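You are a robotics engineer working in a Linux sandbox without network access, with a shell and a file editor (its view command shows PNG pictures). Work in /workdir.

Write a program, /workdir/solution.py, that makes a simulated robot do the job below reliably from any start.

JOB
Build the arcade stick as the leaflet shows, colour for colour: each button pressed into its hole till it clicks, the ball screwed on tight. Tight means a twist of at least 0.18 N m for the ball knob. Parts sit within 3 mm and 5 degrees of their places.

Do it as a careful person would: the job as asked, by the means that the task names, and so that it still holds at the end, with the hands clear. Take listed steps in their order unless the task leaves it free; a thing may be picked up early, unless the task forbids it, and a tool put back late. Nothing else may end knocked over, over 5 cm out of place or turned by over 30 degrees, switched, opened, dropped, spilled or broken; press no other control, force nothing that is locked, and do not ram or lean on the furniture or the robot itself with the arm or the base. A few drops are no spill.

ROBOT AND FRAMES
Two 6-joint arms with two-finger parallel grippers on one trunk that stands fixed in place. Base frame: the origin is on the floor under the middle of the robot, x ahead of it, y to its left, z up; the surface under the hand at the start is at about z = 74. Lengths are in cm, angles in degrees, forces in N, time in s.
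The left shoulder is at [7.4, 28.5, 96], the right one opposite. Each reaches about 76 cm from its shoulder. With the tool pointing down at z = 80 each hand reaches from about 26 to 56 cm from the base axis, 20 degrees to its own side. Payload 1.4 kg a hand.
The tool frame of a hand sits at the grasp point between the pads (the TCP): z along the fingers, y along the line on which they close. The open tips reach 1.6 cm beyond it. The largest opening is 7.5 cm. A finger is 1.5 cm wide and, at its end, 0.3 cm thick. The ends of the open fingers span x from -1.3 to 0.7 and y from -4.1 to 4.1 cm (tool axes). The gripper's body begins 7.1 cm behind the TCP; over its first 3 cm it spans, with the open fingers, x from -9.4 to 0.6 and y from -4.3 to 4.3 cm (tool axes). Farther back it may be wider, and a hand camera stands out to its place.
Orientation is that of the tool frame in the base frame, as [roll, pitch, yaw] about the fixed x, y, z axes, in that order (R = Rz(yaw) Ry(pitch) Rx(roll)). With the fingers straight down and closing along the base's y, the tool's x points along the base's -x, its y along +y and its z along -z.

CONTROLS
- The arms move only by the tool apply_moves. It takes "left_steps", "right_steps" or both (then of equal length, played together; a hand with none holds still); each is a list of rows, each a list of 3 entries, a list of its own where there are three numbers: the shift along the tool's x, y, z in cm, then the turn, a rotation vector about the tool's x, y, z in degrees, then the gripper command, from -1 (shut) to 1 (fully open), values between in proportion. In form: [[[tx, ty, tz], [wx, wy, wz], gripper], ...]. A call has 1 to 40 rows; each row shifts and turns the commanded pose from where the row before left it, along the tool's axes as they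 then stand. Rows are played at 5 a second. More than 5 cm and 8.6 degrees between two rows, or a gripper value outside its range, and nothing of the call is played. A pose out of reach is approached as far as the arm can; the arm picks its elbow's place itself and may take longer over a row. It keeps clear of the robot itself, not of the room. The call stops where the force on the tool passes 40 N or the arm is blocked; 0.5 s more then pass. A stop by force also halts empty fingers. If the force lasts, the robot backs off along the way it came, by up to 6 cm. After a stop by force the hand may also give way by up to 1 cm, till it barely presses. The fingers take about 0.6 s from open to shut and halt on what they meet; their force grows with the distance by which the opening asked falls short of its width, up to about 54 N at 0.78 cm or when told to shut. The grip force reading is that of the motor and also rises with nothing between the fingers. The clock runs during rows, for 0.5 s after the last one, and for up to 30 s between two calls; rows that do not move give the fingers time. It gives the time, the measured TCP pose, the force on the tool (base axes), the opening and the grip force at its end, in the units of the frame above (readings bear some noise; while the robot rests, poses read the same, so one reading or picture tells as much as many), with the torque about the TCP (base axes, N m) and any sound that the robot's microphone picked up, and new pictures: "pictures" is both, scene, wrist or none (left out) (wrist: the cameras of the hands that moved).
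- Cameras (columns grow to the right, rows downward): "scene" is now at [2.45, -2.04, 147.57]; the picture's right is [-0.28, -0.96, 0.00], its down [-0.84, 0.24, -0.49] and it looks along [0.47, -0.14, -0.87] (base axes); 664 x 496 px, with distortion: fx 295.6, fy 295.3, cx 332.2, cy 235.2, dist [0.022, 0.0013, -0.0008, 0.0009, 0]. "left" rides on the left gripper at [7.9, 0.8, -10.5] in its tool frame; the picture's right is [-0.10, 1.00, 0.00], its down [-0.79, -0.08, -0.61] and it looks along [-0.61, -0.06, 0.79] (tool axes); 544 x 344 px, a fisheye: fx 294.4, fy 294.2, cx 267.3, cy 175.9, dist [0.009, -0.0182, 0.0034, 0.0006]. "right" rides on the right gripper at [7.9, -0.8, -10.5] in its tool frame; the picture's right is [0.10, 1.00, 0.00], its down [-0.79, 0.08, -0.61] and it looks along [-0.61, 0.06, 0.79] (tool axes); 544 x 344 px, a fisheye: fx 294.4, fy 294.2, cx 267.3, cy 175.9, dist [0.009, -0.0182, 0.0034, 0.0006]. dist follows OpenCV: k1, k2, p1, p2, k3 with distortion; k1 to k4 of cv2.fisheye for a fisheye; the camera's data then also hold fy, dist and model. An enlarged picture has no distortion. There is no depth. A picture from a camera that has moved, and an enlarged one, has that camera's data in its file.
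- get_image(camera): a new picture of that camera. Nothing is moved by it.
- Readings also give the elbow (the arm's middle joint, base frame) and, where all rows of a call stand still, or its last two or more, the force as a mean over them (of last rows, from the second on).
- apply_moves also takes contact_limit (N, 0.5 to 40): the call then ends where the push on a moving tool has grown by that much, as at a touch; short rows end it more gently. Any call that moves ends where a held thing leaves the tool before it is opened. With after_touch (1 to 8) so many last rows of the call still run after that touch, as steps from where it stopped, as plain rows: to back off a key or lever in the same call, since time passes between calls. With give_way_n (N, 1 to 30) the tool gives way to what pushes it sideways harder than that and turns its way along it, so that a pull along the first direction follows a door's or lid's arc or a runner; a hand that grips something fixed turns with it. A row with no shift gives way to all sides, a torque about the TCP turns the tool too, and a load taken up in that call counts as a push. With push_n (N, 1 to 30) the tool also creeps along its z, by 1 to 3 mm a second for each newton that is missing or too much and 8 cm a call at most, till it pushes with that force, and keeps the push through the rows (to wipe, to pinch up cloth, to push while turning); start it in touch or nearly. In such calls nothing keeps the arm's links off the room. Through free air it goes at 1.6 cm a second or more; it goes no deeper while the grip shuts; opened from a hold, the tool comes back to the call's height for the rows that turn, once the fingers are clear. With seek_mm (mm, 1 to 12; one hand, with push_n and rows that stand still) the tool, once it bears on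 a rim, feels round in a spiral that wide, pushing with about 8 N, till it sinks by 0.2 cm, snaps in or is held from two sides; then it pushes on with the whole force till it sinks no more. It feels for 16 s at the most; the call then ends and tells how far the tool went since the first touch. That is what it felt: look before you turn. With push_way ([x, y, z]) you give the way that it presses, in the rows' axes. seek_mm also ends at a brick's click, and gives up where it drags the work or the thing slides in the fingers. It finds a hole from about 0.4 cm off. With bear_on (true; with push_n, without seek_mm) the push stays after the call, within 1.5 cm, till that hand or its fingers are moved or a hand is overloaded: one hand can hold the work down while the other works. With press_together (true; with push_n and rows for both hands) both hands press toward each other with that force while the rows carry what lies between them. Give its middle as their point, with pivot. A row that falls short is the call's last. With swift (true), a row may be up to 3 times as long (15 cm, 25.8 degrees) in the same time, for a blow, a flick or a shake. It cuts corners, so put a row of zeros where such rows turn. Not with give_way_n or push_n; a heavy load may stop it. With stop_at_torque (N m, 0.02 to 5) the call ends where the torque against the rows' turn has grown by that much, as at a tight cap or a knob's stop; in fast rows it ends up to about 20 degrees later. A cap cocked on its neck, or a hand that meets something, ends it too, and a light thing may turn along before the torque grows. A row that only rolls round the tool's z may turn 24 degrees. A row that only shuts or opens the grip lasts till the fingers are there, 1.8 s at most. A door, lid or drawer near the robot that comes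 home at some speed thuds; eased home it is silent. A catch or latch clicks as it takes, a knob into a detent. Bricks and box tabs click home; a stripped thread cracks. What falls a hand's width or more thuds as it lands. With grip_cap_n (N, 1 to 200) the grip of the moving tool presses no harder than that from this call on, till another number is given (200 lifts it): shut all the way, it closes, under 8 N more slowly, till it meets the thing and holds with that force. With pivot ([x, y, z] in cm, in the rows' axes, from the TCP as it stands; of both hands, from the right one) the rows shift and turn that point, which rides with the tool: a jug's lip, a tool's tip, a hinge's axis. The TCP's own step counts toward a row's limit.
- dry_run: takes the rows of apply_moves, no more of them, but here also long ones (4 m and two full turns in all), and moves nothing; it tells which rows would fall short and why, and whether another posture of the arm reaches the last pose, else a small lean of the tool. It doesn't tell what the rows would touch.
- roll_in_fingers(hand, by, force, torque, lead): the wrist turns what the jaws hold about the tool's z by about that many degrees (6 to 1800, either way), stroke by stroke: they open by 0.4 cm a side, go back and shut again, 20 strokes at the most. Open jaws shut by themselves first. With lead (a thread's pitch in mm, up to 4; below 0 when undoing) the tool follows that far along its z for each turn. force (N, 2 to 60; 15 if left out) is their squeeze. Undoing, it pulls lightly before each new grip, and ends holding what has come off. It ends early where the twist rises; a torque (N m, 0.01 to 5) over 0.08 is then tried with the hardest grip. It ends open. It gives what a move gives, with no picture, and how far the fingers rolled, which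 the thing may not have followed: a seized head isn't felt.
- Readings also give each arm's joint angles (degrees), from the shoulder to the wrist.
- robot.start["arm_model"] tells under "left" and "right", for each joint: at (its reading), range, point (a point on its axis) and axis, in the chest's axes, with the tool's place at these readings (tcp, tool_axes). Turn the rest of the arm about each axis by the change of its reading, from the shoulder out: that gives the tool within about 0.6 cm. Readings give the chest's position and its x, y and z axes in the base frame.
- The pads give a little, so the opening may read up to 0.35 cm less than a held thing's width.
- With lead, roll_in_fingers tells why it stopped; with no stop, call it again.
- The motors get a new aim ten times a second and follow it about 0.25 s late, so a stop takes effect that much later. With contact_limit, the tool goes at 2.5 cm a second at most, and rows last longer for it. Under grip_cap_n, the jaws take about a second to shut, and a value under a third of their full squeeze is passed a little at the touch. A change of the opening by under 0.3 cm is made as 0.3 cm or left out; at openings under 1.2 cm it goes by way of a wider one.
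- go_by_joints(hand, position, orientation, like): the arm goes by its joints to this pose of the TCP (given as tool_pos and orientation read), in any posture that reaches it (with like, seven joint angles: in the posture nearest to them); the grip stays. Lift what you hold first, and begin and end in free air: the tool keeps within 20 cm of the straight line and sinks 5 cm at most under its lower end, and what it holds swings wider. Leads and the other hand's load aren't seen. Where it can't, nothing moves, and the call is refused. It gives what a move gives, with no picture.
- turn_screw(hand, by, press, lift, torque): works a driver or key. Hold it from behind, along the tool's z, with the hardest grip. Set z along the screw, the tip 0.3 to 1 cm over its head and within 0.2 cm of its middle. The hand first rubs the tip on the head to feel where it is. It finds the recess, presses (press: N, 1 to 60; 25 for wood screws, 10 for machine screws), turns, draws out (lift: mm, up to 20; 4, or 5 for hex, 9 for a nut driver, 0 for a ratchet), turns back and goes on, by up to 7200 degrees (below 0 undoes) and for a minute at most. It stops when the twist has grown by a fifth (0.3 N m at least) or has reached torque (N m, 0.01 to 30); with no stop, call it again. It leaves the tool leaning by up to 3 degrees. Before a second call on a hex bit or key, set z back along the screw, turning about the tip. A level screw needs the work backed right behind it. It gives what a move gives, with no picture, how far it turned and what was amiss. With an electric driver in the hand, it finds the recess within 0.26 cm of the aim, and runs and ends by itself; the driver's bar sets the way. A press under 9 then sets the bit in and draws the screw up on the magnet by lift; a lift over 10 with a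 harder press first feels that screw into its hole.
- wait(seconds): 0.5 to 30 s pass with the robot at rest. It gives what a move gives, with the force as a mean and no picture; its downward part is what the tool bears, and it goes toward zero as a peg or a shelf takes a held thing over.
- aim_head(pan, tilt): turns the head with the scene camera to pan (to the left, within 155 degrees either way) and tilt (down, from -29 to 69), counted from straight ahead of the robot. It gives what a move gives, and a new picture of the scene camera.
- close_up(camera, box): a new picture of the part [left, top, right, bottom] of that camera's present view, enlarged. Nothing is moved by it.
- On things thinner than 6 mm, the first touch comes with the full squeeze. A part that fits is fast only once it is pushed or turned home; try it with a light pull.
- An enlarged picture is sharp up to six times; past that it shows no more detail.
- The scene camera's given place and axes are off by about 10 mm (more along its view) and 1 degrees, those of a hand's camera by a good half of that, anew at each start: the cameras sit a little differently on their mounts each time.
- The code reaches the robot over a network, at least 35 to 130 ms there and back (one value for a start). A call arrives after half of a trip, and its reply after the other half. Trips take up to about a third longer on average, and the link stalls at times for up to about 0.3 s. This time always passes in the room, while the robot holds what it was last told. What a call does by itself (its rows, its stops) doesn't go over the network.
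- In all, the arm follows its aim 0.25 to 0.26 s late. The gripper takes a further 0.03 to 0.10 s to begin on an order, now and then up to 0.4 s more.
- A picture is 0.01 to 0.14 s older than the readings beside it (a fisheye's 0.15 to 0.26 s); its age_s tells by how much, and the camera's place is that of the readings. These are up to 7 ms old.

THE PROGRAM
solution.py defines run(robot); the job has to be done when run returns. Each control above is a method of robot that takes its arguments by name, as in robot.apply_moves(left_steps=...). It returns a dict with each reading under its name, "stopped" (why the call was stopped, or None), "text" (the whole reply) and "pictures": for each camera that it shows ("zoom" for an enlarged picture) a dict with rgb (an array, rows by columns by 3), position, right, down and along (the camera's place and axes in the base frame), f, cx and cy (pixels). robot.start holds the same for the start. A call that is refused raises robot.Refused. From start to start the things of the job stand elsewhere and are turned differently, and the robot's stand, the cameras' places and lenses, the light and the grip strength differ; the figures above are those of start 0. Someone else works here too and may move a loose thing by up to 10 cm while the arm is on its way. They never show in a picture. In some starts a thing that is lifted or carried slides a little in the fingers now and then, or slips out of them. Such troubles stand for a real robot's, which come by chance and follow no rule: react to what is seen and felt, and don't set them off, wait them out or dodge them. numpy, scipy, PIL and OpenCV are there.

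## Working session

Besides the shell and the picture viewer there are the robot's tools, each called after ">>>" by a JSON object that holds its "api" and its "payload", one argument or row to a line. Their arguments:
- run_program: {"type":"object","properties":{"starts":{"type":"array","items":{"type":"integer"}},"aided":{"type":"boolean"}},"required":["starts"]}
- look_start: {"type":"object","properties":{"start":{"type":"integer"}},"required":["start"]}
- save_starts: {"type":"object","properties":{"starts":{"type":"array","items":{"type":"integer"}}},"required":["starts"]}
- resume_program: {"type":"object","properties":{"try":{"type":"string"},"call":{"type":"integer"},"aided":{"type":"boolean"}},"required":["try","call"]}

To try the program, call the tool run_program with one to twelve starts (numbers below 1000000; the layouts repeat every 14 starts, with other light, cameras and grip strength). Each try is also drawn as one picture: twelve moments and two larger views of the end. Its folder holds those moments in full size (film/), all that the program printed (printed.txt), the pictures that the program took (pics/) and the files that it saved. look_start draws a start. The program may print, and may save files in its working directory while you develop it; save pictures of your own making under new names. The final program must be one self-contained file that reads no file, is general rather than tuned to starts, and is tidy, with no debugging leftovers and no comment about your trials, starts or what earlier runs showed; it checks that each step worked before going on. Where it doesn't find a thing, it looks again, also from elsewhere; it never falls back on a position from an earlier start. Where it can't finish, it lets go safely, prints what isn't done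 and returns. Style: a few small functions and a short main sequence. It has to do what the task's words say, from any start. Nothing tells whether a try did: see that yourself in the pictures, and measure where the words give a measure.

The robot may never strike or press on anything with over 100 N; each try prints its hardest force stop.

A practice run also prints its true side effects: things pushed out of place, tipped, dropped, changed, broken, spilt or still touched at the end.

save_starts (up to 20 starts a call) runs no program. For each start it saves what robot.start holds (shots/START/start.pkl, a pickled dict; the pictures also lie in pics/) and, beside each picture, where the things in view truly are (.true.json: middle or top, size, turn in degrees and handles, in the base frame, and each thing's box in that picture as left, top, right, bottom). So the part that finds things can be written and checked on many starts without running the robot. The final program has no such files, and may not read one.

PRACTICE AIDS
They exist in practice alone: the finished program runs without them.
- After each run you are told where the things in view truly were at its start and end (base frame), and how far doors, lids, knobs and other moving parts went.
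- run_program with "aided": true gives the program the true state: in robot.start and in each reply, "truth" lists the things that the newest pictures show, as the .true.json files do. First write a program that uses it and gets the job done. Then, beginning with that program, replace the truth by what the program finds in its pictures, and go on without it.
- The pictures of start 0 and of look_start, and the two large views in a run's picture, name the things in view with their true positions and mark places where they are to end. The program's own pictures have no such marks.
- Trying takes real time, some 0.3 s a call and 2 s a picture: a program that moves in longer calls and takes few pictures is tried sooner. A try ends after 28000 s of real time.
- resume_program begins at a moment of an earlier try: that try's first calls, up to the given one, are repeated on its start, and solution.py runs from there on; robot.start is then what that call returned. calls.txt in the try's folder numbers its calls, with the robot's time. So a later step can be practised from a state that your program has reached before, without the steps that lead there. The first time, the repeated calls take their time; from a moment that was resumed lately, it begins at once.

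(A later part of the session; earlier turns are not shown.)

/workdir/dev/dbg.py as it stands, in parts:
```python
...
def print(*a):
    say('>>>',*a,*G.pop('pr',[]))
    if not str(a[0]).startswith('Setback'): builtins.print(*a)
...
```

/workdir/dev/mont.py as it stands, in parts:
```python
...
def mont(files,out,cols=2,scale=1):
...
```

>>> {"api": "run_program", "payload": {
  "starts": [57,58,59,60,62,63,64,65,66,67,68,69]
}}

```text
start 57: the program ran to its end; ended at 1417 s after 848 calls; force stops 0; side effects: none; picture: runs/033_start57/film.png
truly, at the start (base frame, cm): arcade stick case middle [58.0, -7.0, 79.2], turned -90.0 degrees; shaft sleeve middle [26.9, 2.3, 75.3], turned -164.0 degrees; dust washer middle [51.2, 17.0, 75.8], turned -90.0 degrees; arcade button middle [35.7, -29.3, 75.4], turned 176.0 degrees; arcade button middle [44.0, 15.1, 76.3], turned -90.0 degrees; arcade button middle [33.6, -11.8, 75.4], turned 115.0 degrees; arcade button middle [34.6, -3.9, 75.4], turned -37.0 degrees; arcade button middle [42.5, -26.7, 76.3], turned -148.0 degrees; arcade button middle [29.2, 15.2, 75.4], turned 95.0 degrees; arcade button middle [35.2, 4.2, 75.4], turned 62.0 degrees; arcade button middle [36.4, -21.6, 75.4], turned 81.0 degrees; ball knob middle [41.0, -39.5, 75.7], turned 51.0 degrees; arcade stick work board middle [57.2, -7.0, 74.8], turned -90.0 degrees
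truly, at the end (base frame, cm): arcade stick case middle [58.2, -7.0, 79.2], turned -90.0 degrees; shaft sleeve middle [58.1, 0.8, 81.2], turned -101.0 degrees; dust washer middle [58.1, 0.8, 80.0], turned -112.0 degrees; arcade button middle [57.1, -9.3, 79.3], turned -147.0 degrees; arcade button middle [61.0, -9.9, 79.3], turned -135.0 degrees; arcade button middle [55.9, -5.6, 79.3], turned 130.0 degrees; arcade button middle [57.1, -12.9, 79.3], turned -44.0 degrees; arcade button middle [61.0, -13.5, 79.3], turned -125.0 degrees; arcade button middle [59.8, -6.2, 79.3], turned 58.0 degrees; arcade button middle [60.2, -17.2, 79.3], turned 33.0 degrees; arcade button middle [56.3, -16.6, 79.3], turned 96.0 degrees; ball knob middle [58.2, 0.8, 84.1], turned 52.0 degrees; teal t-shirt middle [60.2, 37.0, 75.1], its own corners (two of the hem, then the upper outer ends) [[44.5, 32.4, 74.9], [44.5, 41.6, 75.0], [54.7, 47.0, 75.0], [54.7, 26.9, 75.0]], the middle of its top edge [41.9, 37.0, 74.2], 28% lying open
The arcade stick is built.

start 58: the program ran to its end; ended at 1423 s after 868 calls; force stops 0; side effects: none; picture: runs/033_start58/film.png
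truly, at the start (base frame, cm): arcade stick case middle [63.6, -0.6, 79.2], turned -89.0 degrees; shaft sleeve middle [43.1, 4.1, 75.3], turned -152.0 degrees; dust washer middle [56.6, 23.3, 75.8], turned -89.0 degrees; arcade button middle [63.6, -24.8, 76.3], turned -22.0 degrees; arcade button middle [37.3, 15.1, 75.4], turned 60.0 degrees; arcade button middle [39.4, -4.3, 75.4], turned 156.0 degrees; arcade button middle [35.9, 6.1, 75.4], turned -23.0 degrees; arcade button middle [55.5, -22.0, 76.3], turned -103.0 degrees; arcade button middle [49.6, 2.4, 76.3], turned -89.0 degrees; arcade button middle [42.9, 22.7, 75.4], turned 4.0 degrees; arcade button middle [49.6, -23.2, 76.3], turned 144.0 degrees; ball knob middle [35.9, -18.2, 75.7], turned -122.0 degrees; arcade stick work board middle [62.8, -0.6, 74.8], turned -89.0 degrees
truly, at the end (base frame, cm): arcade stick case middle [63.8, -0.7, 79.2], turned -90.0 degrees; shaft sleeve middle [63.7, 7.1, 81.2], turned -139.0 degrees; dust washer middle [63.7, 7.2, 80.0], turned -111.0 degrees; arcade button middle [65.4, 0.1, 79.3], turned -8.0 degrees; arcade button middle [66.6, -3.5, 79.3], turned 46.0 degrees; arcade button middle [66.6, -7.1, 79.3], turned 148.0 degrees; arcade button middle [65.8, -10.8, 79.3], turned -54.0 degrees; arcade button middle [61.5, 0.7, 79.3], turned -34.0 degrees; arcade button middle [62.7, -2.9, 79.3], turned -82.0 degrees; arcade button middle [62.7, -6.6, 79.3], turned -18.0 degrees; arcade button middle [61.9, -10.2, 79.3], turned 158.0 degrees; ball knob middle [63.7, 7.1, 84.1], turned -126.0 degrees
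The arcade stick is built.

start 59: the program ran to its end; ended at 84 s after 63 calls; force stops 0; side effects: none; picture: runs/033_start59/film.png
truly, at the start (base frame, cm): arcade stick case middle [63.0, -7.0, 79.2], turned -90.0 degrees; shaft sleeve middle [44.7, 18.7, 75.3], turned -141.0 degrees; dust washer middle [56.2, 17.0, 75.8], turned -90.0 degrees; arcade button middle [49.1, -34.2, 76.3], turned -96.0 degrees; arcade button middle [35.9, 0.1, 75.4], turned 76.0 degrees; arcade button middle [39.7, -11.6, 75.4], turned 86.0 degrees; arcade button middle [41.3, 12.6, 75.4], turned 153.0 degrees; arcade button middle [39.8, -33.9, 75.4], turned -25.0 degrees; arcade button middle [42.4, 1.1, 75.4], turned -50.0 degrees; arcade button middle [49.8, 19.8, 76.3], turned -93.0 degrees; arcade button middle [55.6, -37.2, 75.6], turned -11.0 degrees; ball knob middle [49.5, -27.0, 76.6], turned 176.0 degrees; arcade stick work board middle [62.2, -7.0, 74.8], turned -90.0 degrees
truly, at the end (base frame, cm): arcade stick case middle [63.0, -7.0, 79.2], turned -90.0 degrees; shaft sleeve middle [44.7, 18.7, 75.3], turned -141.0 degrees; dust washer middle [56.2, 17.0, 75.8], turned -90.0 degrees; arcade button middle [49.1, -34.2, 76.3], turned -96.0 degrees; arcade button middle [35.9, 0.1, 75.4], turned 76.0 degrees; arcade button middle [39.7, -11.6, 75.4], turned 86.0 degrees; arcade button middle [41.3, 12.6, 75.4], turned 153.0 degrees; arcade button middle [39.8, -33.9, 75.4], turned -25.0 degrees; arcade button middle [42.4, 1.1, 75.4], turned -50.0 degrees; arcade button middle [49.8, 19.8, 76.3], turned -93.0 degrees; arcade button middle [55.6, -37.2, 75.6], turned -11.0 degrees; ball knob middle [49.5, -27.0, 76.6], turned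 176.0 degrees
Not finished: the right fingertips were not seen. Fitted so far: nothing.

start 60: the program ran to its end; ended at 943 s after 722 calls; force stops 0; side effects: none; picture: runs/033_start60/film.png
truly, at the start (base frame, cm): arcade stick case middle [58.0, -7.0, 79.2], turned -90.0 degrees; shaft sleeve middle [39.9, 18.6, 74.7], turned 90.0 degrees; dust washer middle [51.2, 17.0, 75.8], turned -90.0 degrees; arcade button middle [32.2, -18.6, 75.4], turned 30.0 degrees; arcade button middle [45.4, 18.0, 76.3], turned -14.0 degrees; arcade button middle [32.4, -5.4, 75.4], turned -102.0 degrees; arcade button middle [35.1, -11.7, 75.4], turned 171.0 degrees; arcade button middle [37.5, -27.8, 75.4], turned -28.0 degrees; arcade button middle [36.5, 4.0, 75.4], turned 122.0 degrees; arcade button middle [35.9, 16.1, 75.4], turned 140.0 degrees; arcade button middle [44.8, -29.7, 76.3], turned 55.0 degrees; ball knob middle [56.0, -31.0, 76.6], turned -121.0 degrees; arcade stick work board middle [57.2, -7.0, 74.8], turned -90.0 degrees
truly, at the end (base frame, cm): arcade stick case middle [58.0, -7.0, 79.2], turned -90.0 degrees; shaft sleeve middle [58.0, 0.8, 81.2], turned -4.0 degrees; dust washer middle [51.2, 17.0, 75.8], turned -90.0 degrees; arcade button middle [56.9, -9.2, 79.3], turned 23.0 degrees; arcade button middle [60.8, -9.8, 79.3], turned -14.0 degrees; arcade button middle [60.8, -13.5, 79.3], turned -110.0 degrees; arcade button middle [56.9, -12.9, 79.3], turned 170.0 degrees; arcade button middle [55.7, -5.6, 79.3], turned -13.0 degrees; arcade button middle [59.6, -6.2, 79.3], turned 107.0 degrees; arcade button middle [60.0, -17.1, 79.3], turned 102.0 degrees; arcade button middle [56.1, -16.5, 79.3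], turned 122.0 degrees; ball knob middle [56.0, -31.0, 76.6], turned -120.0 degrees; teal t-shirt middle [60.2, 37.0, 75.1], its own corners (two of the hem, then the upper outer ends) [[44.5, 32.4, 74.9], [44.5, 41.6, 75.0], [54.7, 47.0, 75.0], [54.7, 26.9, 75.0]], the middle of its top edge [41.9, 37.0, 74.2], 28% lying open
Not finished: the orange washer could not be fitted. Fitted so far: red button, yellow button, green button, white button, green button, red button, white button, yellow button, blue sleeve.

start 62: the program ran to its end; ended at 1493 s after 860 calls; force stops 0; side effects: none; picture: runs/033_start62/film.png
truly, at the start (base frame, cm): arcade stick case middle [63.0, -2.0, 79.2], turned -90.0 degrees; shaft sleeve middle [50.6, -1.4, 76.2], turned 1.0 degrees; dust washer middle [56.2, 22.0, 75.8], turned -90.0 degrees; arcade button middle [37.8, -14.7, 75.4], turned -171.0 degrees; arcade button middle [30.0, 8.1, 75.4], turned -73.0 degrees; arcade button middle [49.0, -5.1, 76.3], turned -90.0 degrees; arcade button middle [48.1, 19.5, 76.3], turned -34.0 degrees; arcade button middle [40.3, -20.5, 75.4], turned -114.0 degrees; arcade button middle [42.3, 0.8, 75.4], turned -99.0 degrees; arcade button middle [35.5, 4.8, 75.4], turned 176.0 degrees; arcade button middle [49.3, -26.8, 76.3], turned -166.0 degrees; ball knob middle [56.4, -26.8, 76.6], turned 156.0 degrees; arcade stick work board middle [62.2, -2.0, 74.8], turned -90.0 degrees
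truly, at the end (base frame, cm): arcade stick case middle [63.1, -2.0, 79.2], turned -90.0 degrees; shaft sleeve middle [63.2, 5.7, 81.2], turned 12.0 degrees; dust washer middle [63.1, 5.8, 80.0], turned -132.0 degrees; arcade button middle [62.0, -4.3, 79.3], turned -156.0 degrees; arcade button middle [65.9, -4.9, 79.3], turned -88.0 degrees; arcade button middle [65.9, -8.5, 79.3], turned -111.0 degrees; arcade button middle [62.0, -7.9, 79.3], turned -56.0 degrees; arcade button middle [60.8, -0.6, 79.3], turned -111.0 degrees; arcade button middle [64.7, -1.2, 79.3], turned -114.0 degrees; arcade button middle [65.1, -12.2, 79.3], turned 146.0 degrees; arcade button middle [61.2, -11.6, 79.3], turned -143.0 degrees; ball knob middle [63.2, 5.8, 84.1], turned 139.0 degrees
The arcade stick is built.

start 63: the program ran to its end; ended at 1406 s after 847 calls; force stops 0; side effects: none; picture: runs/033_start63/film.png
truly, at the start (base frame, cm): arcade stick case middle [58.0, -7.0, 79.2], turned -90.0 degrees; shaft sleeve middle [34.6, 5.7, 75.3], turned -70.0 degrees; dust washer middle [51.2, 17.0, 75.8], turned -90.0 degrees; arcade button middle [51.6, -38.6, 75.4], turned 166.0 degrees; arcade button middle [31.1, 0.1, 75.4], turned -148.0 degrees; arcade button middle [37.4, -3.9, 75.4], turned -95.0 degrees; arcade button middle [22.9, 4.6, 75.4], turned 91.0 degrees; arcade button middle [31.7, -25.3, 75.4], turned -172.0 degrees; arcade button middle [43.8, 16.3, 76.3], turned 173.0 degrees; arcade button middle [31.9, -10.1, 75.4], turned -123.0 degrees; arcade button middle [43.3, -29.6, 76.3], turned -62.0 degrees; ball knob middle [50.4, -31.6, 76.6], turned 120.0 degrees; arcade stick work board middle [57.2, -7.0, 74.8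], turned -90.0 degrees
truly, at the end (base frame, cm): arcade stick case middle [58.1, -7.1, 79.2], turned -90.0 degrees; shaft sleeve middle [58.2, 0.7, 81.2], turned -102.0 degrees; dust washer middle [58.1, 0.8, 80.0], turned -109.0 degrees; arcade button middle [59.7, -6.3, 79.3], turned -164.0 degrees; arcade button middle [60.9, -9.9, 79.3], turned -172.0 degrees; arcade button middle [60.9, -13.6, 79.3], turned -88.0 degrees; arcade button middle [57.0, -13.0, 79.3], turned -26.0 degrees; arcade button middle [55.8, -5.7, 79.3], turned -179.0 degrees; arcade button middle [57.0, -9.3, 79.3], turned 165.0 degrees; arcade button middle [60.1, -17.2, 79.3], turned -138.0 degrees; arcade button middle [56.2, -16.6, 79.3], turned -39.0 degrees; ball knob middle [58.1, 0.7, 84.1], turned 108.0 degrees; teal t-shirt middle [60.2, 37.0, 75.1], its own corners (two of the hem, then the upper outer ends) [[44.5, 32.4, 74.9], [44.5, 41.6, 75.0], [54.7, 47.0, 75.0], [54.7, 26.9, 75.0]], the middle of its top edge [41.9, 37.0, 74.2], 28% lying open
The arcade stick is built.

start 64: the program ran to its end; ended at 1533 s after 886 calls; force stops 0; side effects: none; picture: runs/033_start64/film.png
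truly, at the start (base frame, cm): arcade stick case middle [68.0, 8.0, 79.2], turned -90.0 degrees; shaft sleeve middle [38.4, 18.6, 75.3], turned -154.0 degrees; dust washer middle [61.2, 32.0, 75.8], turned -90.0 degrees; arcade button middle [45.6, -2.3, 75.4], turned 81.0 degrees; arcade button middle [54.7, 34.1, 76.3], turned 90.0 degrees; arcade button middle [46.2, 5.3, 75.4], turned 60.0 degrees; arcade button middle [56.3, 27.1, 76.3], turned 0.0 degrees; arcade button middle [46.9, -20.0, 75.4], turned 112.0 degrees; arcade button middle [41.6, 12.2, 75.4], turned 68.0 degrees; arcade button middle [46.8, 21.1, 75.4], turned 48.0 degrees; arcade button middle [46.9, -9.5, 75.4], turned 59.0 degrees; ball knob middle [56.5, -17.5, 76.6], turned 174.0 degrees
truly, at the end (base frame, cm): arcade stick case middle [68.2, 7.9, 79.2], turned -90.0 degrees; shaft sleeve middle [68.2, 15.7, 81.2], turned -149.0 degrees; dust washer middle [68.3, 15.7, 80.0], turned -113.0 degrees; arcade button middle [69.8, 8.7, 79.3], turned 96.0 degrees; arcade button middle [71.0, 5.1, 79.3], turned 67.0 degrees; arcade button middle [71.0, 1.4, 79.3], turned 74.0 degrees; arcade button middle [67.1, 2.0, 79.3], turned -30.0 degrees; arcade button middle [65.9, 9.4, 79.3], turned 143.0 degrees; arcade button middle [67.1, 5.7, 79.3], turned 76.0 degrees; arcade button middle [70.1, -2.2, 79.3], turned 40.0 degrees; arcade button middle [66.2, -1.6, 79.3], turned 58.0 degrees; ball knob middle [68.2, 15.7, 84.1], turned 155.0 degrees
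The arcade stick is built.

start 65: the program ran to its end; ended at 1612 s after 961 calls; force stops 0; side effects: none; picture: runs/033_start65/film.png
truly, at the start (base frame, cm): arcade stick case middle [68.2, 9.6, 79.2], turned -90.0 degrees; shaft sleeve middle [46.4, 8.6, 75.3], turned -119.0 degrees; dust washer middle [61.4, 33.6, 75.8], turned -90.0 degrees; arcade button middle [41.5, -10.4, 75.4], turned -82.0 degrees; arcade button middle [37.8, 26.2, 75.4], turned -25.0 degrees; arcade button middle [45.5, 3.9, 75.4], turned 93.0 degrees; arcade button middle [44.0, 13.5, 75.4], turned 172.0 degrees; arcade button middle [62.9, -17.3, 76.3], turned -154.0 degrees; arcade button middle [54.2, 12.7, 76.3], turned -90.0 degrees; arcade button middle [37.5, 10.6, 75.4], turned 129.0 degrees; arcade button middle [47.4, -6.6, 75.4], turned -49.0 degrees; ball knob middle [65.6, -10.2, 76.6], turned 26.0 degrees; arcade stick work board middle [67.4, 9.6, 74.8], turned -90.0 degrees
truly, at the end (base frame, cm): arcade stick case middle [68.4, 9.6, 79.2], turned -90.0 degrees; shaft sleeve middle [68.5, 17.3, 81.2], turned -100.0 degrees; dust washer middle [68.4, 17.3, 80.0], turned -145.0 degrees; arcade button middle [70.0, 10.4, 79.3], turned -44.0 degrees; arcade button middle [66.5, 0.0, 79.3], turned -55.0 degrees; arcade button middle [71.2, 3.1, 79.3], turned 33.0 degrees; arcade button middle [67.3, 3.7, 79.3], turned 170.0 degrees; arcade button middle [66.1, 11.0, 79.3], turned -124.0 degrees; arcade button middle [67.3, 7.3, 79.3], turned -90.0 degrees; arcade button middle [70.4, -0.6, 79.3], turned 106.0 degrees; arcade button middle [71.2, 6.7, 79.3], turned -28.0 degrees; ball knob middle [68.5, 17.4, 84.1], turned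 6.0 degrees
The arcade stick is built.

start 66: the program ran to its end; ended at 1409 s after 868 calls; force stops 0; side effects: none; picture: runs/033_start66/film.png
truly, at the start (base frame, cm): arcade stick case middle [58.0, -7.0, 79.2], turned -90.0 degrees; shaft sleeve middle [36.6, 11.1, 75.3], turned 70.0 degrees; dust washer middle [51.2, 17.0, 75.8], turned -90.0 degrees; arcade button middle [33.8, -27.2, 75.4], turned -156.0 degrees; arcade button middle [44.5, 19.0, 76.3], turned 140.0 degrees; arcade button middle [44.0, -10.1, 76.3], turned -90.0 degrees; arcade button middle [37.1, -0.5, 75.4], turned -21.0 degrees; arcade button middle [43.6, -25.6, 76.3], turned 93.0 degrees; arcade button middle [30.8, -4.8, 75.4], turned -10.0 degrees; arcade button middle [27.5, 1.1, 75.4], turned -161.0 degrees; arcade button middle [56.1, -32.0, 76.3], turned -8.0 degrees; ball knob middle [41.9, -36.5, 75.7], turned -118.0 degrees; arcade stick work board middle [57.2, -7.0, 74.8], turned -90.0 degrees
truly, at the end (base frame, cm): arcade stick case middle [58.1, -7.0, 79.2], turned -90.0 degrees; shaft sleeve middle [58.1, 0.8, 81.2], turned 42.0 degrees; dust washer middle [58.1, 0.8, 80.0], turned -104.0 degrees; arcade button middle [57.0, -9.3, 79.3], turned 174.0 degrees; arcade button middle [56.2, -16.6, 79.3], turned 110.0 degrees; arcade button middle [60.9, -13.5, 79.3], turned -83.0 degrees; arcade button middle [60.1, -17.2, 79.3], turned -29.0 degrees; arcade button middle [55.8, -5.6, 79.3], turned 115.0 degrees; arcade button middle [59.7, -6.2, 79.3], turned -40.0 degrees; arcade button middle [57.0, -12.9, 79.3], turned -176.0 degrees; arcade button middle [60.9, -9.9, 79.3], turned 47.0 degrees; ball knob middle [58.1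, 0.8, 84.1], turned -77.0 degrees; teal t-shirt middle [60.2, 37.0, 75.1], its own corners (two of the hem, then the upper outer ends) [[44.5, 32.4, 74.9], [44.5, 41.6, 75.0], [54.7, 47.0, 75.0], [54.7, 26.9, 75.0]], the middle of its top edge [41.9, 37.0, 74.2], 28% lying open
The arcade stick is built.

start 67: the program ran to its end; ended at 1580 s after 913 calls; force stops 1, the hardest at 40 N; side effects: none; picture: runs/033_start67/film.png
truly, at the start (base frame, cm): arcade stick case middle [58.0, -2.0, 79.2], turned -90.0 degrees; shaft sleeve middle [40.0, 3.2, 75.3], turned 107.0 degrees; dust washer middle [51.2, 22.0, 75.8], turned -90.0 degrees; arcade button middle [37.1, -14.6, 75.4], turned 130.0 degrees; arcade button middle [41.7, 22.6, 76.3], turned -2.0 degrees; arcade button middle [34.1, 15.9, 75.4], turned -65.0 degrees; arcade button middle [44.0, 7.5, 76.3], turned -90.0 degrees; arcade button middle [39.0, -29.6, 75.6], turned 20.0 degrees; arcade button middle [33.9, 6.0, 75.4], turned -158.0 degrees; arcade button middle [32.9, -4.1, 75.4], turned 171.0 degrees; arcade button middle [34.7, -32.4, 75.4], turned 40.0 degrees; ball knob middle [56.4, -28.7, 76.6], turned 39.0 degrees; arcade stick work board middle [57.2, -2.0, 74.8], turned -90.0 degrees
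truly, at the end (base frame, cm): arcade stick case middle [58.1, -2.0, 79.2], turned -90.0 degrees; shaft sleeve middle [58.2, 5.8, 81.2], turned 86.0 degrees; dust washer middle [58.1, 5.8, 80.0], turned -94.0 degrees; arcade button middle [57.0, -4.3, 79.3], turned 152.0 degrees; arcade button middle [60.9, -4.9, 79.3], turned -14.0 degrees; arcade button middle [60.9, -8.5, 79.3], turned -95.0 degrees; arcade button middle [60.1, -12.2, 79.3], turned -105.0 degrees; arcade button middle [55.8, -0.6, 79.3], turned -84.0 degrees; arcade button middle [59.7, -1.2, 79.3], turned -180.0 degrees; arcade button middle [57.0, -7.9, 79.3], turned 170.0 degrees; arcade button middle [56.2, -11.6, 79.3], turned 77.0 degrees; ball knob middle [58.1, 5.8, 84.1], turned 37.0 degrees; teal t-shirt middle [60.2, 42.0, 75.1], its own corners (two of the hem, then the upper outer ends) [[44.5, 37.4, 74.9], [44.5, 46.6, 75.0], [54.7, 52.0, 75.0], [54.7, 31.9, 75.0]], the middle of its top edge [41.9, 42.0, 74.2], 28% lying open
The arcade stick is built.

start 68: the program ran to its end; ended at 1415 s after 853 calls; force stops 0; side effects: none; picture: runs/033_start68/film.png
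truly, at the start (base frame, cm): arcade stick case middle [58.0, -2.0, 79.2], turned -90.0 degrees; shaft sleeve middle [36.7, 5.0, 75.3], turned -142.0 degrees; dust washer middle [51.2, 22.0, 75.8], turned -90.0 degrees; arcade button middle [50.4, -22.5, 76.3], turned 5.0 degrees; arcade button middle [44.0, 20.1, 76.3], turned -90.0 degrees; arcade button middle [36.3, -3.8, 75.4], turned -63.0 degrees; arcade button middle [37.1, 10.0, 75.4], turned -143.0 degrees; arcade button middle [51.7, -31.9, 75.6], turned -175.0 degrees; arcade button middle [44.0, 1.2, 76.3], turned -90.0 degrees; arcade button middle [31.4, 8.6, 75.4], turned 86.0 degrees; arcade button middle [41.6, -25.3, 76.3], turned 157.0 degrees; ball knob middle [39.9, -30.9, 75.7], turned -91.0 degrees; arcade stick work board middle [57.2, -2.0, 74.8], turned -90.0 degrees
truly, at the end (base frame, cm): arcade stick case middle [58.1, -2.0, 79.2], turned -90.0 degrees; shaft sleeve middle [58.1, 5.7, 81.2], turned -128.0 degrees; dust washer middle [58.1, 5.7, 80.0], turned -104.0 degrees; arcade button middle [57.0, -4.3, 79.3], turned 12.0 degrees; arcade button middle [56.2, -11.6, 79.3], turned -120.0 degrees; arcade button middle [60.9, -8.5, 79.3], turned -77.0 degrees; arcade button middle [57.0, -7.9, 79.3], turned -172.0 degrees; arcade button middle [55.8, -0.6, 79.3], turned -15.0 degrees; arcade button middle [59.7, -1.2, 79.3], turned -105.0 degrees; arcade button middle [60.1, -12.2, 79.3], turned 57.0 degrees; arcade button middle [60.9, -4.9, 79.3], turned -175.0 degrees; ball knob middle [58.1, 5.8, 84.1], turned -124.0 degrees; teal t-shirt middle [60.2, 42.0, 75.1], its own corners (two of the hem, then the upper outer ends) [[44.5, 37.4, 74.9], [44.5, 46.6, 75.0], [54.7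, 52.0, 75.0], [54.7, 31.9, 75.0]], the middle of its top edge [41.9, 42.0, 74.2], 28% lying open
The arcade stick is built.

start 69: the program ran to its end; ended at 1623 s after 1005 calls; force stops 1, the hardest at 40 N; side effects: none; picture: runs/033_start69/film.png
truly, at the start (base frame, cm): arcade stick case middle [63.0, -7.0, 79.2], turned -90.0 degrees; shaft sleeve middle [35.8, -2.1, 75.3], turned -94.0 degrees; dust washer middle [56.2, 17.0, 75.8], turned -90.0 degrees; arcade button middle [58.5, -37.5, 75.6], turned 9.0 degrees; arcade button middle [35.4, 9.5, 75.4], turned -89.0 degrees; arcade button middle [37.4, -13.0, 75.4], turned -137.0 degrees; arcade button middle [34.5, 18.9, 75.4], turned 65.0 degrees; arcade button middle [40.1, -26.8, 75.4], turned 15.0 degrees; arcade button middle [36.7, 3.2, 75.4], turned -164.0 degrees; arcade button middle [46.9, 12.4, 76.3], turned -170.0 degrees; arcade button middle [51.2, -31.5, 76.3], turned -74.0 degrees; ball knob middle [58.2, -28.5, 76.6], turned -114.0 degrees; arcade stick work board middle [62.2, -7.0, 74.8], turned -90.0 degrees
truly, at the end (base frame, cm): arcade stick case middle [63.0, -6.9, 79.2], turned -90.0 degrees; shaft sleeve middle [63.0, 0.8, 81.2], turned -92.0 degrees; dust washer middle [63.0, 0.8, 80.0], turned -105.0 degrees; arcade button middle [61.9, -9.2, 79.3], turned -179.0 degrees; arcade button middle [65.8, -9.8, 79.3], turned -95.0 degrees; arcade button middle [65.8, -13.4, 79.3], turned -136.0 degrees; arcade button middle [65.1, -17.1, 79.3], turned 21.0 degrees; arcade button middle [60.7, -5.5, 79.3], turned 30.0 degrees; arcade button middle [64.6, -6.1, 79.3], turned -179.0 degrees; arcade button middle [61.9, -12.8, 79.3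], turned -176.0 degrees; arcade button middle [61.1, -16.5, 79.3], turned -59.0 degrees; ball knob middle [63.0, 0.9, 84.1], turned -125.0 degrees
The arcade stick is built.
```

```bash
cd /workdir/runs; for s in 033_start*; do echo "== $s"; grep -n ">>>\|settle" $s/dbg.txt | cut -c1-200 | head -12; done; cat 033_start59/dbg.txt | cut -c1-200; ls 033_start59/pics | tail -20
```

```text
== 033_start57
39:>>> Setback: the yellow button is not where it was.
316:>>> The arcade stick is built.
== 033_start58
321:>>> The arcade stick is built.
== 033_start59
2:>>> Not finished: the right fingertips were not seen. Fitted so far: nothing.
== 033_start60
222:      settle 14 [ 0.01  0.1  -0.19]
252:>>> Setback: no loose orange washer is in sight.
259:>>> Setback: no loose orange washer is in sight.
265:>>> Setback: no loose orange washer is in sight.
271:>>> Setback: no loose orange washer is in sight.
277:>>> Setback: no loose orange washer is in sight.
284:>>> Setback: no loose orange washer is in sight.
290:>>> Setback: no loose orange washer is in sight.
296:>>> Setback: no loose orange washer is in sight.
302:>>> Setback: no loose orange washer is in sight.
309:>>> Setback: no loose orange washer is in sight.
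315:>>> Setback: no loose orange washer is in sight.
== 033_start62
122:>>> Setback: the green button is not where it was.
333:>>> The arcade stick is built.
== 033_start63
314:>>> The arcade stick is built.
== 033_start64
324:>>> The arcade stick is built.
== 033_start65
337:>>> The arcade stick is built.
== 033_start66
39:>>> Setback: the yellow button is not where it was.
330:>>> The arcade stick is built.
== 033_start67
24:>>> Setback: the right arm was stopped (stopped in row 1 (right hand): the force on the tool passed its limit at 40 N (the readings are from after the stop); the commanded pose is now the measured 
149:>>> Setback: no loose green button is in sight.
377:>>> The arcade stick is built.
== 033_start68
222:      settle 11 [ 0.02 -0.14  0.15]
262:      settle 9 [-0.03  0.1   0.08]
315:>>> The arcade stick is built.
== 033_start69
24:>>> Setback: the right arm was stopped (stopped in row 1 (right hand): the force on the tool passed its limit at 40 N (the readings are from after the stop); the commanded pose is now the measured 
366:>>> The arcade stick is built.
    k0 find_case marks 578 cam z 68.2 [ 2.13 -0.13 -2.39  0.36  1.35  0.65]
>>> Not finished: the right fingertips were not seen. Fitted so far: nothing.
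end call 63 t 84.0 wall 174
039_zoom.json
039_zoom.png
043_zoom.json
043_zoom.png
046_zoom.json
046_zoom.png
050_zoom.json
050_zoom.png
055_zoom.json
055_zoom.png
058_zoom.json
058_zoom.png
063_zoom.json
063_zoom.png
066_zoom.json
066_zoom.png
071_zoom.json
071_zoom.png
074_zoom.json
074_zoom.png
```

```bash
cd /workdir/runs; sed -n "$(grep -n '== orange washer' 033_start60/dbg.txt | head -1 | cut -d: -f1),+45p" 033_start60/dbg.txt | cut -c1-250
```

```text
== orange washer [0.  7.8 0. ] call 646 t 888.0 wall 1745
    k0 find_case marks 473 cam z 68.4 [ 0. -0. -0. -0.  0. -0.]
    k114 seated orange washer none 0.18 0.00 [ 0.    7.8  -0.03] d [ 0.   -0.   -0.14] tilt 0.6 
    survey r(-3,-1) r(-0,2) y(1,-2) g(-3,2) g(1,-6) w(-2,-6) w(1,-10) w(13,25) b(-2,-24) b(-1,8)
    survey r(-4,1) r(-2,5) y(-5,-4) y(-1,2) g(-6,5) g(-0,-3) g(12,-53) w(-4,9) w(-4,-2) w(6,47) w(-1,-6) b(-3,-21) b(-1,9) o(-1,3)
    survey r(-1,-2) y(-9,22) y(-5,-11) y(-0,-5) g(-5,-1) g(0,-8) w(-45,-52) w(-6,-28) w(-8,-12) w(-8,-3) w(-8,2) w(-6,13) w(3,-18) w(-3,-7) w(-2,12) w(-0,-12) w(1,-5) w(3,12) w(15,-9) b(-4,7) b(-4,13) b(-4,1) b(-2,-24) b(-6,2) b(-2,6)
>>> Setback: no loose orange washer is in sight.
    k115 find_case marks 246 cam z 63.4 [ 0.51  0.33  0.2   0.2  -5.93 -0.13]
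    k116 seated orange washer none 0.20 0.00 [0.   7.81 0.82] d [0.   0.01 0.71] tilt 1.0 
    survey r(-3,-1) r(-1,1) y(1,-2) g(-4,2) g(2,-6) w(-2,-6) w(1,-10) w(7,41) w(15,-25) w(15,25) b(-2,-24) b(-1,8)
    survey r(-3,1) r(-1,5) y(-5,-4) y(-0,2) g(-5,5) g(0,-3) g(13,-53) w(-4,9) w(-3,-2) w(7,47) w(-0,-6) b(-8,-11) b(-1,10) o(-0,3)
    k117 inspect orange washer none 0.40 0.22 [0.41 2.9  0.89] d [0.55 0.02 0.78] tilt 0.3 
    survey r(-3,-3) r(-1,-1) y(-4,-11) y(0,-4) g(-4,-0) g(1,-8) w(-6,-28) w(-4,23) w(-8,-12) w(-8,-8) w(-8,-2) w(-8,2) w(-5,13) w(4,-17) w(-2,-7) w(0,-12) w(2,-4) b(-4,7) b(-3,14) b(-3,1) b(-2,-23) b(-5,2) b(-1,6)
>>> Setback: no loose orange washer is in sight.
    k0 find_case marks 452 cam z 69.2 [-0.89 -0.72 -0.13 -0.57  5.96  0.15]
    k118 seated orange washer none 0.16 0.00 [ 0.    7.83 -0.08] d [ 0.    0.03 -0.19] tilt 2.5 
    survey r(-3,-1) r(-0,2) y(-4,-9) y(1,-2) g(-3,2) g(1,-6) w(-2,-6) w(1,-10) w(13,25) b(-2,-24) b(-1,8)
    survey r(-4,1) r(-2,4) y(-6,-5) y(-1,1) g(-6,5) g(-0,-3) g(12,-53) g(16,-53) w(-5,8) w(-4,-3) w(6,47) w(-1,-7) b(-4,-22) b(-2,9) o(-1,3)
    survey r(-2,-2) y(-9,22) y(-5,-12) y(-1,-5) g(-5,-1) g(-0,-9) w(-46,-52) w(-6,-28) w(-4,22) w(-9,-13) w(-9,-9) w(-9,-4) w(-9,2) w(-6,12) w(3,-18) w(-3,-8) w(-3,12) w(-1,-12) w(15,-9) b(-5,7) b(-4,1) b(-4,13) b(-3,-24) b(-6,1) b(-2,5)
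>>> Setback: no loose orange washer is in sight.
    k0 find_case marks 466 cam z 67.1 [ 0.22  0.22  0.    0.3   0.09 -0.11]
    k119 seated orange washer none 0.21 0.00 [ 0.    7.79 -0.02] d [ 0.   -0.01 -0.13] tilt 1.4 
    survey r(-3,-1) r(-0,2) y(-4,-9) y(1,-2) g(-3,2) g(1,-6) w(-48,-36) w(-2,-6) w(1,-10) w(13,24) b(-2,-24) b(-1,8)
    survey r(-4,1) r(-2,5) y(-6,-5) y(-1,1) g(-6,5) g(-0,-3) g(12,-53) w(-4,9) w(-4,-2) w(10,44) b(-3,-22) b(-1,9) o(-1,3)
    survey r(-2,-2) y(-5,-11) y(-1,-5) g(-5,-1) g(-0,-8) w(-6,-28) w(-9,-13) w(-9,2) w(-6,13) w(3,-18) w(-3,-8) w(-1,-12) w(15,-9) b(-4,7) b(-4,13) b(-4,1) b(-2,-24) b(-2,6)
>>> Setback: no loose orange washer is in sight.
    k0 find_case marks 475 cam z 68.5 [ 0.12  0.14  0.02  0.06 -0.07  0.08]
    k120 seated orange washer none 0.17 0.00 [0.   7.8  0.01] d [ 0.   0.  -0.1] tilt 0.9 
    survey r(-3,-1) r(-0,2) y(1,-2) g(-3,2) g(2,-6) w(-2,-6) w(1,-10) w(13,25) b(-2,-24) b(-1,8)
    survey r(-4,1) r(-2,5) y(-5,-5) y(-1,1) g(-5,5) g(-0,-3) g(12,-53) w(-4,9) w(-3,-2) w(6,47) w(-1,-6) b(-9,-11) b(-1,9) o(-1,3)
    survey r(-1,-2) y(-9,22) y(-5,-11) y(-0,-5) g(-5,-1) g(0,-8) w(-6,-28) w(-6,-28) w(-5,22) w(-8,-13) w(-8,2) w(-8,-8) w(-8,-3) w(-6,13) w(3,-18) w(-3,-7) w(-3,13) w(-0,-12) w(2,-5) w(2,12) b(-4,7) b(-4,13) b(-4,1) b(-2,-24) b(-6,2) b(-2,6)
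>>> Setback: no loose orange washer is in sight.
    k121 find_case marks 242 cam z 63.4 [ 0.57  0.35  0.14  0.18 -5.96 -0.15]
    k122 seated orange washer none 0.20 0.00 [0.   7.8  0.82] d [0.   0.   0.71] tilt 0.5 
    survey r(-3,-1) r(-0,2) y(1,-2) g(-4,2) g(1,-6) w(-2,-6) w(1,-10) w(7,41) w(15,-26) w(15,25) b(-2,-24) b(-1,8)
    survey r(-3,1) r(-1,5) y(-5,-4) y(-0,2) g(-5,5) g(1,-3) g(13,-53) w(-4,9) w(-3,-2) w(7,47) w(-0,-6) w(3,-9) b(-8,-10) b(-0,9) o(-0,3)
    k123 inspect orange washer none 0.34 0.22 [0.65 2.97 0.89] d [ 0.79 -0.05  0.78] tilt 0.1 
    survey r(-1,-1) y(-4,-11) y(0,-4) g(-4,-0) g(1,-8) w(-6,-28) w(-6,-28) w(-3,23) w(-8,-12) w(-8,-7) w(-8,-3) w(-8,2) w(4,-17) w(-2,-7) w(0,-12) b(-3,8) b(-3,14) b(-3,1) b(-2,-23) b(-5,2) b(-1,6)
>>> Setback: no loose orange washer is in sight.
    k0 find_case marks 452 cam z 69.1 [-0.91 -0.72 -0.11 -0.54  5.94  0.17]
    k124 seated orange washer none 0.14 0.00 [ 0.01  7.83 -0.05] d [ 0.01  0.03 -0.16] tilt 1.8 
    survey r(-3,-1) r(-0,2) y(-4,-9) y(1,-2) g(-3,2) g(1,-6) w(-2,-6) w(1,-10) w(13,24) b(-2,-24) b(-1,8)
    survey r(-4,1) r(-2,4) y(-6,-5) y(-1,1) g(-6,5) g(-0,-3) g(12,-53) g(16,-53) w(-5,8) w(-4,-3) w(6,46) w(-1,-7) b(-3,-22) b(-1,9) o(-1,2)
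    survey r(-4,-4) r(-2,-2) y(-9,22) y(-5,-12) y(-1,-5) g(-5,-1) g(-0,-9) w(-6,-28) w(-5,22) w(-9,-13) w(-9,-8) w(-9,3) w(-6,12) w(3,-18) w(-3,-8) w(-2,12) w(-1,-12) w(1,-5) w(2,12) w(15,-9) b(-5,6) b(-4,13) b(-4,0) b(-3,-24) b(-6,1) b(-2,5)
>>> Setback: no loose orange washer is in sight.
    k0 find_case marks 468 cam z 67.1 [ 0.21  0.23  0.    0.29  0.09 -0.12]
```

```bash
cd /workdir/runs; ls 033_start60/pics | tail -400 | head -60 | grep png | tr '\n' ' '; sed -n 640,665p 033_start60/calls.txt | cut -c1-160; cd ../dev; cat mont.py; python3 - <<'E'
import cv2
from mont import mont
ims=[cv2.imread(f'/workdir/runs/033_start59/pics/{n}_zoom.png') for n in ('055','058','063','066','071','074')]
mont([i[::-1,::-1].copy() for i in ims],'/tmp/a.png',6,.6)
E
```

```text
041_zoom.png 045_zoom.png 048_zoom.png 053_zoom.png 056_zoom.png 059_zoom.png 060_zoom.png 061_zoom.png 062_zoom.png 068_zoom.png 075_zoom.png 081_zoom.png 082_zoom.png 088_zoom.png 089_zoom.png 120_zoom.png 125_zoom.png 135_zoom.png 136_zoom.png 138_zoom.png 139_zoom.png 140_zoom.png 146_zoom.png 153_zoom.png 158_zoom.png 159_zoom.png 165_zoom.png 166_zoom.png 179_zoom.png 184_zoom.png 640 874.6 s apply_moves
641 877.8 s apply_moves
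642 878.8 s apply_moves
643 879.7 s apply_moves
644 880.7 s apply_moves
645 888.0 s apply_moves
646 888.1 s close_up
647 889.3 s close_up
648 890.4 s close_up
649 891.6 s apply_moves
650 891.7 s close_up
651 892.9 s apply_moves
652 893.0 s close_up
653 894.6 s aim_head
654 894.6 s close_up
655 895.9 s close_up
656 896.3 s close_up
657 896.6 s close_up
658 897.0 s close_up
659 898.8 s aim_head
660 898.9 s close_up
661 900.0 s close_up
662 900.3 s close_up
663 900.7 s close_up
664 902.3 s aim_head
665 902.3 s close_up
import sys,cv2,numpy as np
def mont(files,out,cols=2,scale=1):
    ims=[cv2.imread(f) if isinstance(f,str) else f for f in files]
    ims=[cv2.resize(i,None,fx=scale,fy=scale,interpolation=cv2.INTER_AREA if scale<1 else cv2.INTER_CUBIC) for i in ims]
    H=max(i.shape[0] for i in ims);W=max(i.shape[1] for i in ims)
    rows=(len(ims)+cols-1)//cols
    o=np.zeros((rows*H,cols*W,3),np.uint8)
    for k,i in enumerate(ims):
        o[k//cols*H:k//cols*H+i.shape[0],k%cols*W:k%cols*W+i.shape[1]]=i
        if isinstance(files[k],str): cv2.putText(o,files[k].split('/')[-1][:-4],(k%cols*W+3,k//cols*H+14),0,0.45,(0,255,255),1)
    cv2.imwrite(out,o)
if __name__=='__main__':
    mont(sys.argv[4:],sys.argv[1],int(sys.argv[2]),float(sys.argv[3]))
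```

View /tmp/a.png

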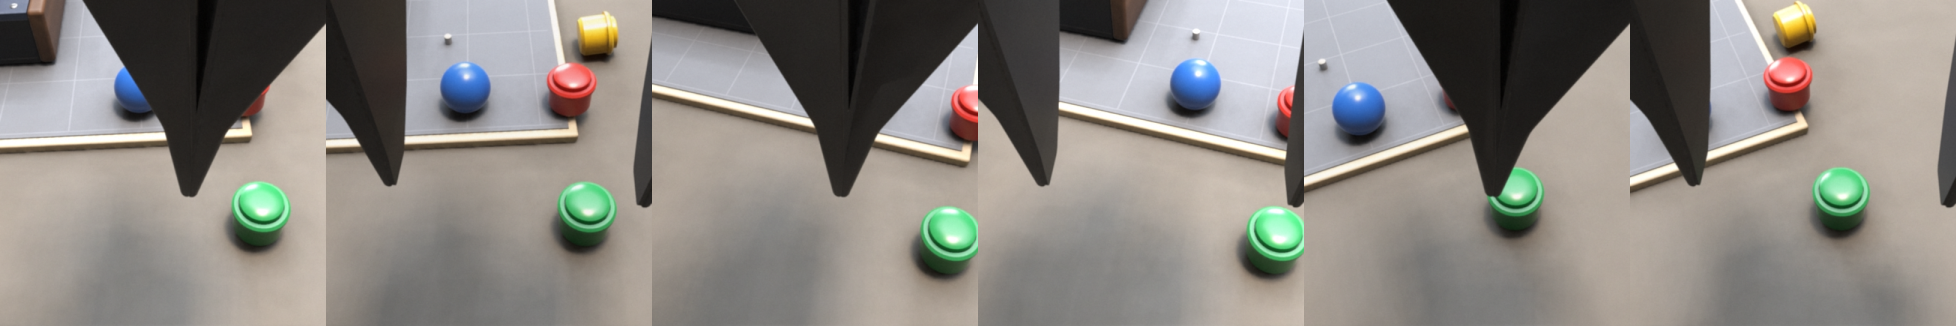

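```bash
cd /workdir/runs; ls 033_start60/pics/*.png | xargs -n1 basename | tr '\n' ' '; ls 033_start60/film
```

```text
000_left.png 000_right.png 000_scene.png 003_scene.png 004_scene.png 005_zoom.png 006_zoom.png 010_zoom.png 014_zoom.png 017_zoom.png 021_zoom.png 026_zoom.png 029_zoom.png 034_zoom.png 038_zoom.png 041_zoom.png 045_zoom.png 048_zoom.png 053_zoom.png 056_zoom.png 059_zoom.png 060_zoom.png 061_zoom.png 062_zoom.png 068_zoom.png 075_zoom.png 081_zoom.png 082_zoom.png 088_zoom.png 089_zoom.png 120_zoom.png 125_zoom.png 135_zoom.png 136_zoom.png 138_zoom.png 139_zoom.png 140_zoom.png 146_zoom.png 153_zoom.png 158_zoom.png 159_zoom.png 165_zoom.png 166_zoom.png 179_zoom.png 184_zoom.png 194_zoom.png 195_zoom.png 196_zoom.png 197_zoom.png 198_zoom.png 203_zoom.png 208_zoom.png 214_zoom.png 215_zoom.png 221_zoom.png 222_zoom.png 239_zoom.png 244_zoom.png 254_zoom.png 255_zoom.png 256_zoom.png 257_zoom.png 258_zoom.png 259_zoom.png 264_zoom.png 271_zoom.png 278_zoom.png 279_zoom.png 285_zoom.png 286_zoom.png 305_zoom.png 309_zoom.png 319_zoom.png 320_zoom.png 321_zoom.png 322_zoom.png 327_zoom.png 332_zoom.png 337_zoom.png 338_zoom.png 344_zoom.png 345_zoom.png 362_zoom.png 367_zoom.png 376_zoom.png 377_zoom.png 378_zoom.png 379_zoom.png 384_zoom.png 389_zoom.png 395_zoom.png 396_zoom.png 402_zoom.png 403_zoom.png 416_zoom.png 420_zoom.png 430_zoom.png 431_zoom.png 432_zoom.png 433_zoom.png 434_zoom.png 439_zoom.png 444_zoom.png 449_zoom.png 450_zoom.png 456_zoom.png 457_zoom.png 480_zoom.png 484_zoom.png 494_zoom.png 495_zoom.png 496_zoom.png 497_zoom.png 501_zoom.png 507_zoom.png 511_zoom.png 512_zoom.png 518_zoom.png 519_zoom.png 532_zoom.png 536_zoom.png 545_zoom.png 546_zoom.png 548_zoom.png 549_zoom.png 550_zoom.png 554_zoom.png 564_zoom.png 600_zoom.png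 601_zoom.png 602_zoom.png 603_zoom.png 608_zoom.png 615_zoom.png 619_zoom.png 620_zoom.png 623_zoom.png 624_zoom.png 630_zoom.png 631_zoom.png 697_zoom.png 698_zoom.png 699_zoom.png 701_zoom.png 703_zoom.png 704_scene.png 705_zoom.png 706_zoom.png 707_zoom.png 708_zoom.png 709_zoom.png 710_scene.png 711_zoom.png 712_zoom.png 713_zoom.png 714_zoom.png 715_scene.png 716_zoom.png 717_zoom.png 718_zoom.png 719_zoom.png 720_scene.png 721_zoom.png 722_zoom.png 723_zoom.png 724_zoom.png 725_scene.png 726_zoom.png 727_zoom.png 728_zoom.png 729_zoom.png 730_zoom.png 731_scene.png 732_zoom.png 733_zoom.png 734_zoom.png 735_zoom.png 736_scene.png 737_zoom.png 738_zoom.png 739_zoom.png 740_zoom.png 741_scene.png 742_zoom.png 743_zoom.png 744_zoom.png 745_zoom.png 746_scene.png 747_zoom.png 748_zoom.png 749_zoom.png 750_zoom.png 751_zoom.png 752_scene.png 753_zoom.png 754_zoom.png 755_zoom.png 756_zoom.png 757_scene.png 758_zoom.png 759_zoom.png 760_zoom.png 761_zoom.png 762_scene.png 763_zoom.png 764_zoom.png 765_zoom.png 766_zoom.png 767_scene.png 768_zoom.png 769_zoom.png 770_zoom.png 771_zoom.png 772_zoom.png 773_scene.png 00_0s.png
01_45s.png
02_100s.png
03_170s.png
04_278s.png
05_439s.png
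06_676s.png
07_834s.png
08_902s.png
09_917s.png
10_932s.png
11_943s.png
```

```bash
cd /workdir/runs/033_start60/pics; python3 /workdir/dev/mont.py /tmp/a.png 3 1 698_zoom.png 701_zoom.png 703_zoom.png; python3 - <<'E'
import cv2,numpy as np
im=cv2.imread('698_zoom.png');print(im.shape)
E
```

```text
(498, 664, 3)
```

View /tmp/a.png

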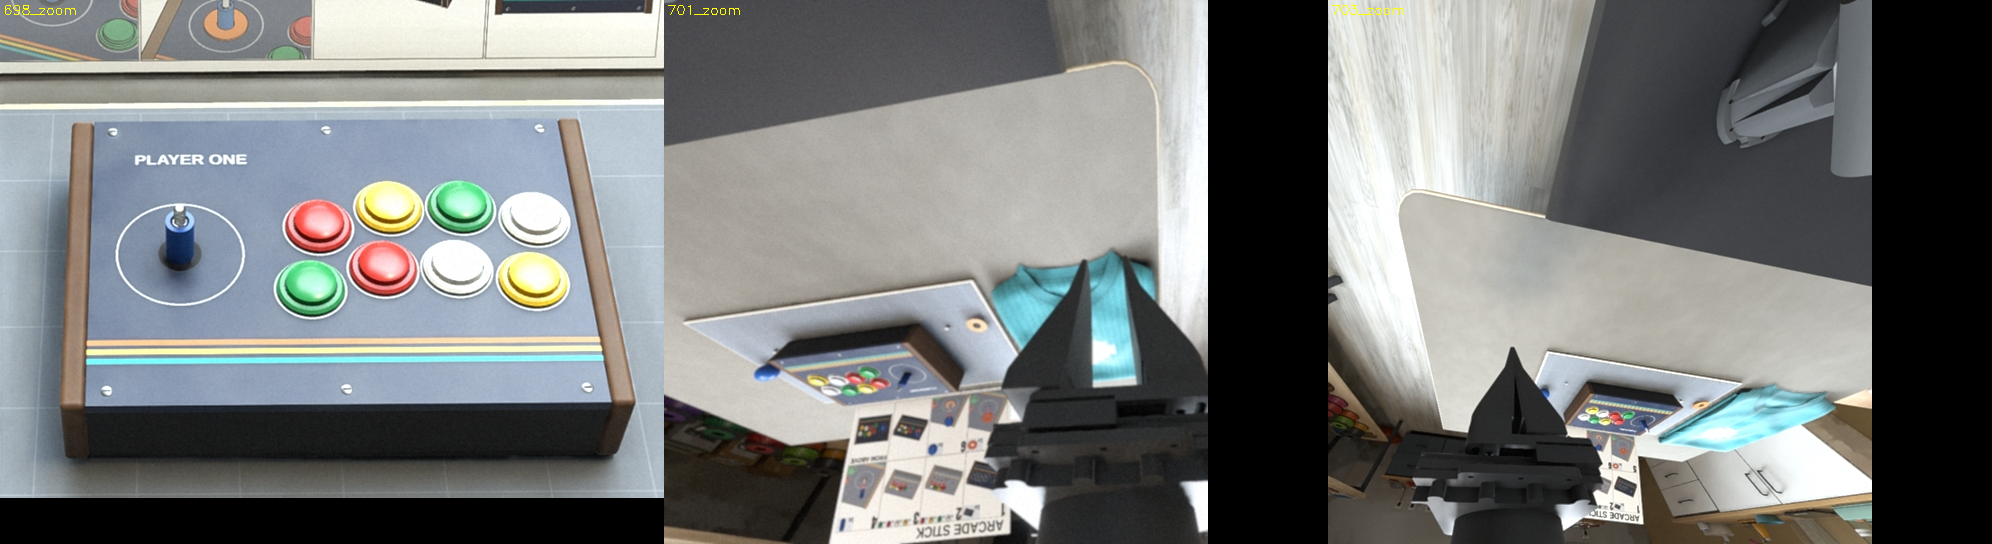

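```bash
cd /workdir/runs/033_start60/pics; python3 - <<'E'
import cv2,numpy as np
im=cv2.imread('699_zoom.png');cv2.imwrite('/tmp/a.png',cv2.resize(im,None,fx=2,fy=2,interpolation=cv2.INTER_CUBIC))
E
```

```text
(no output)
```

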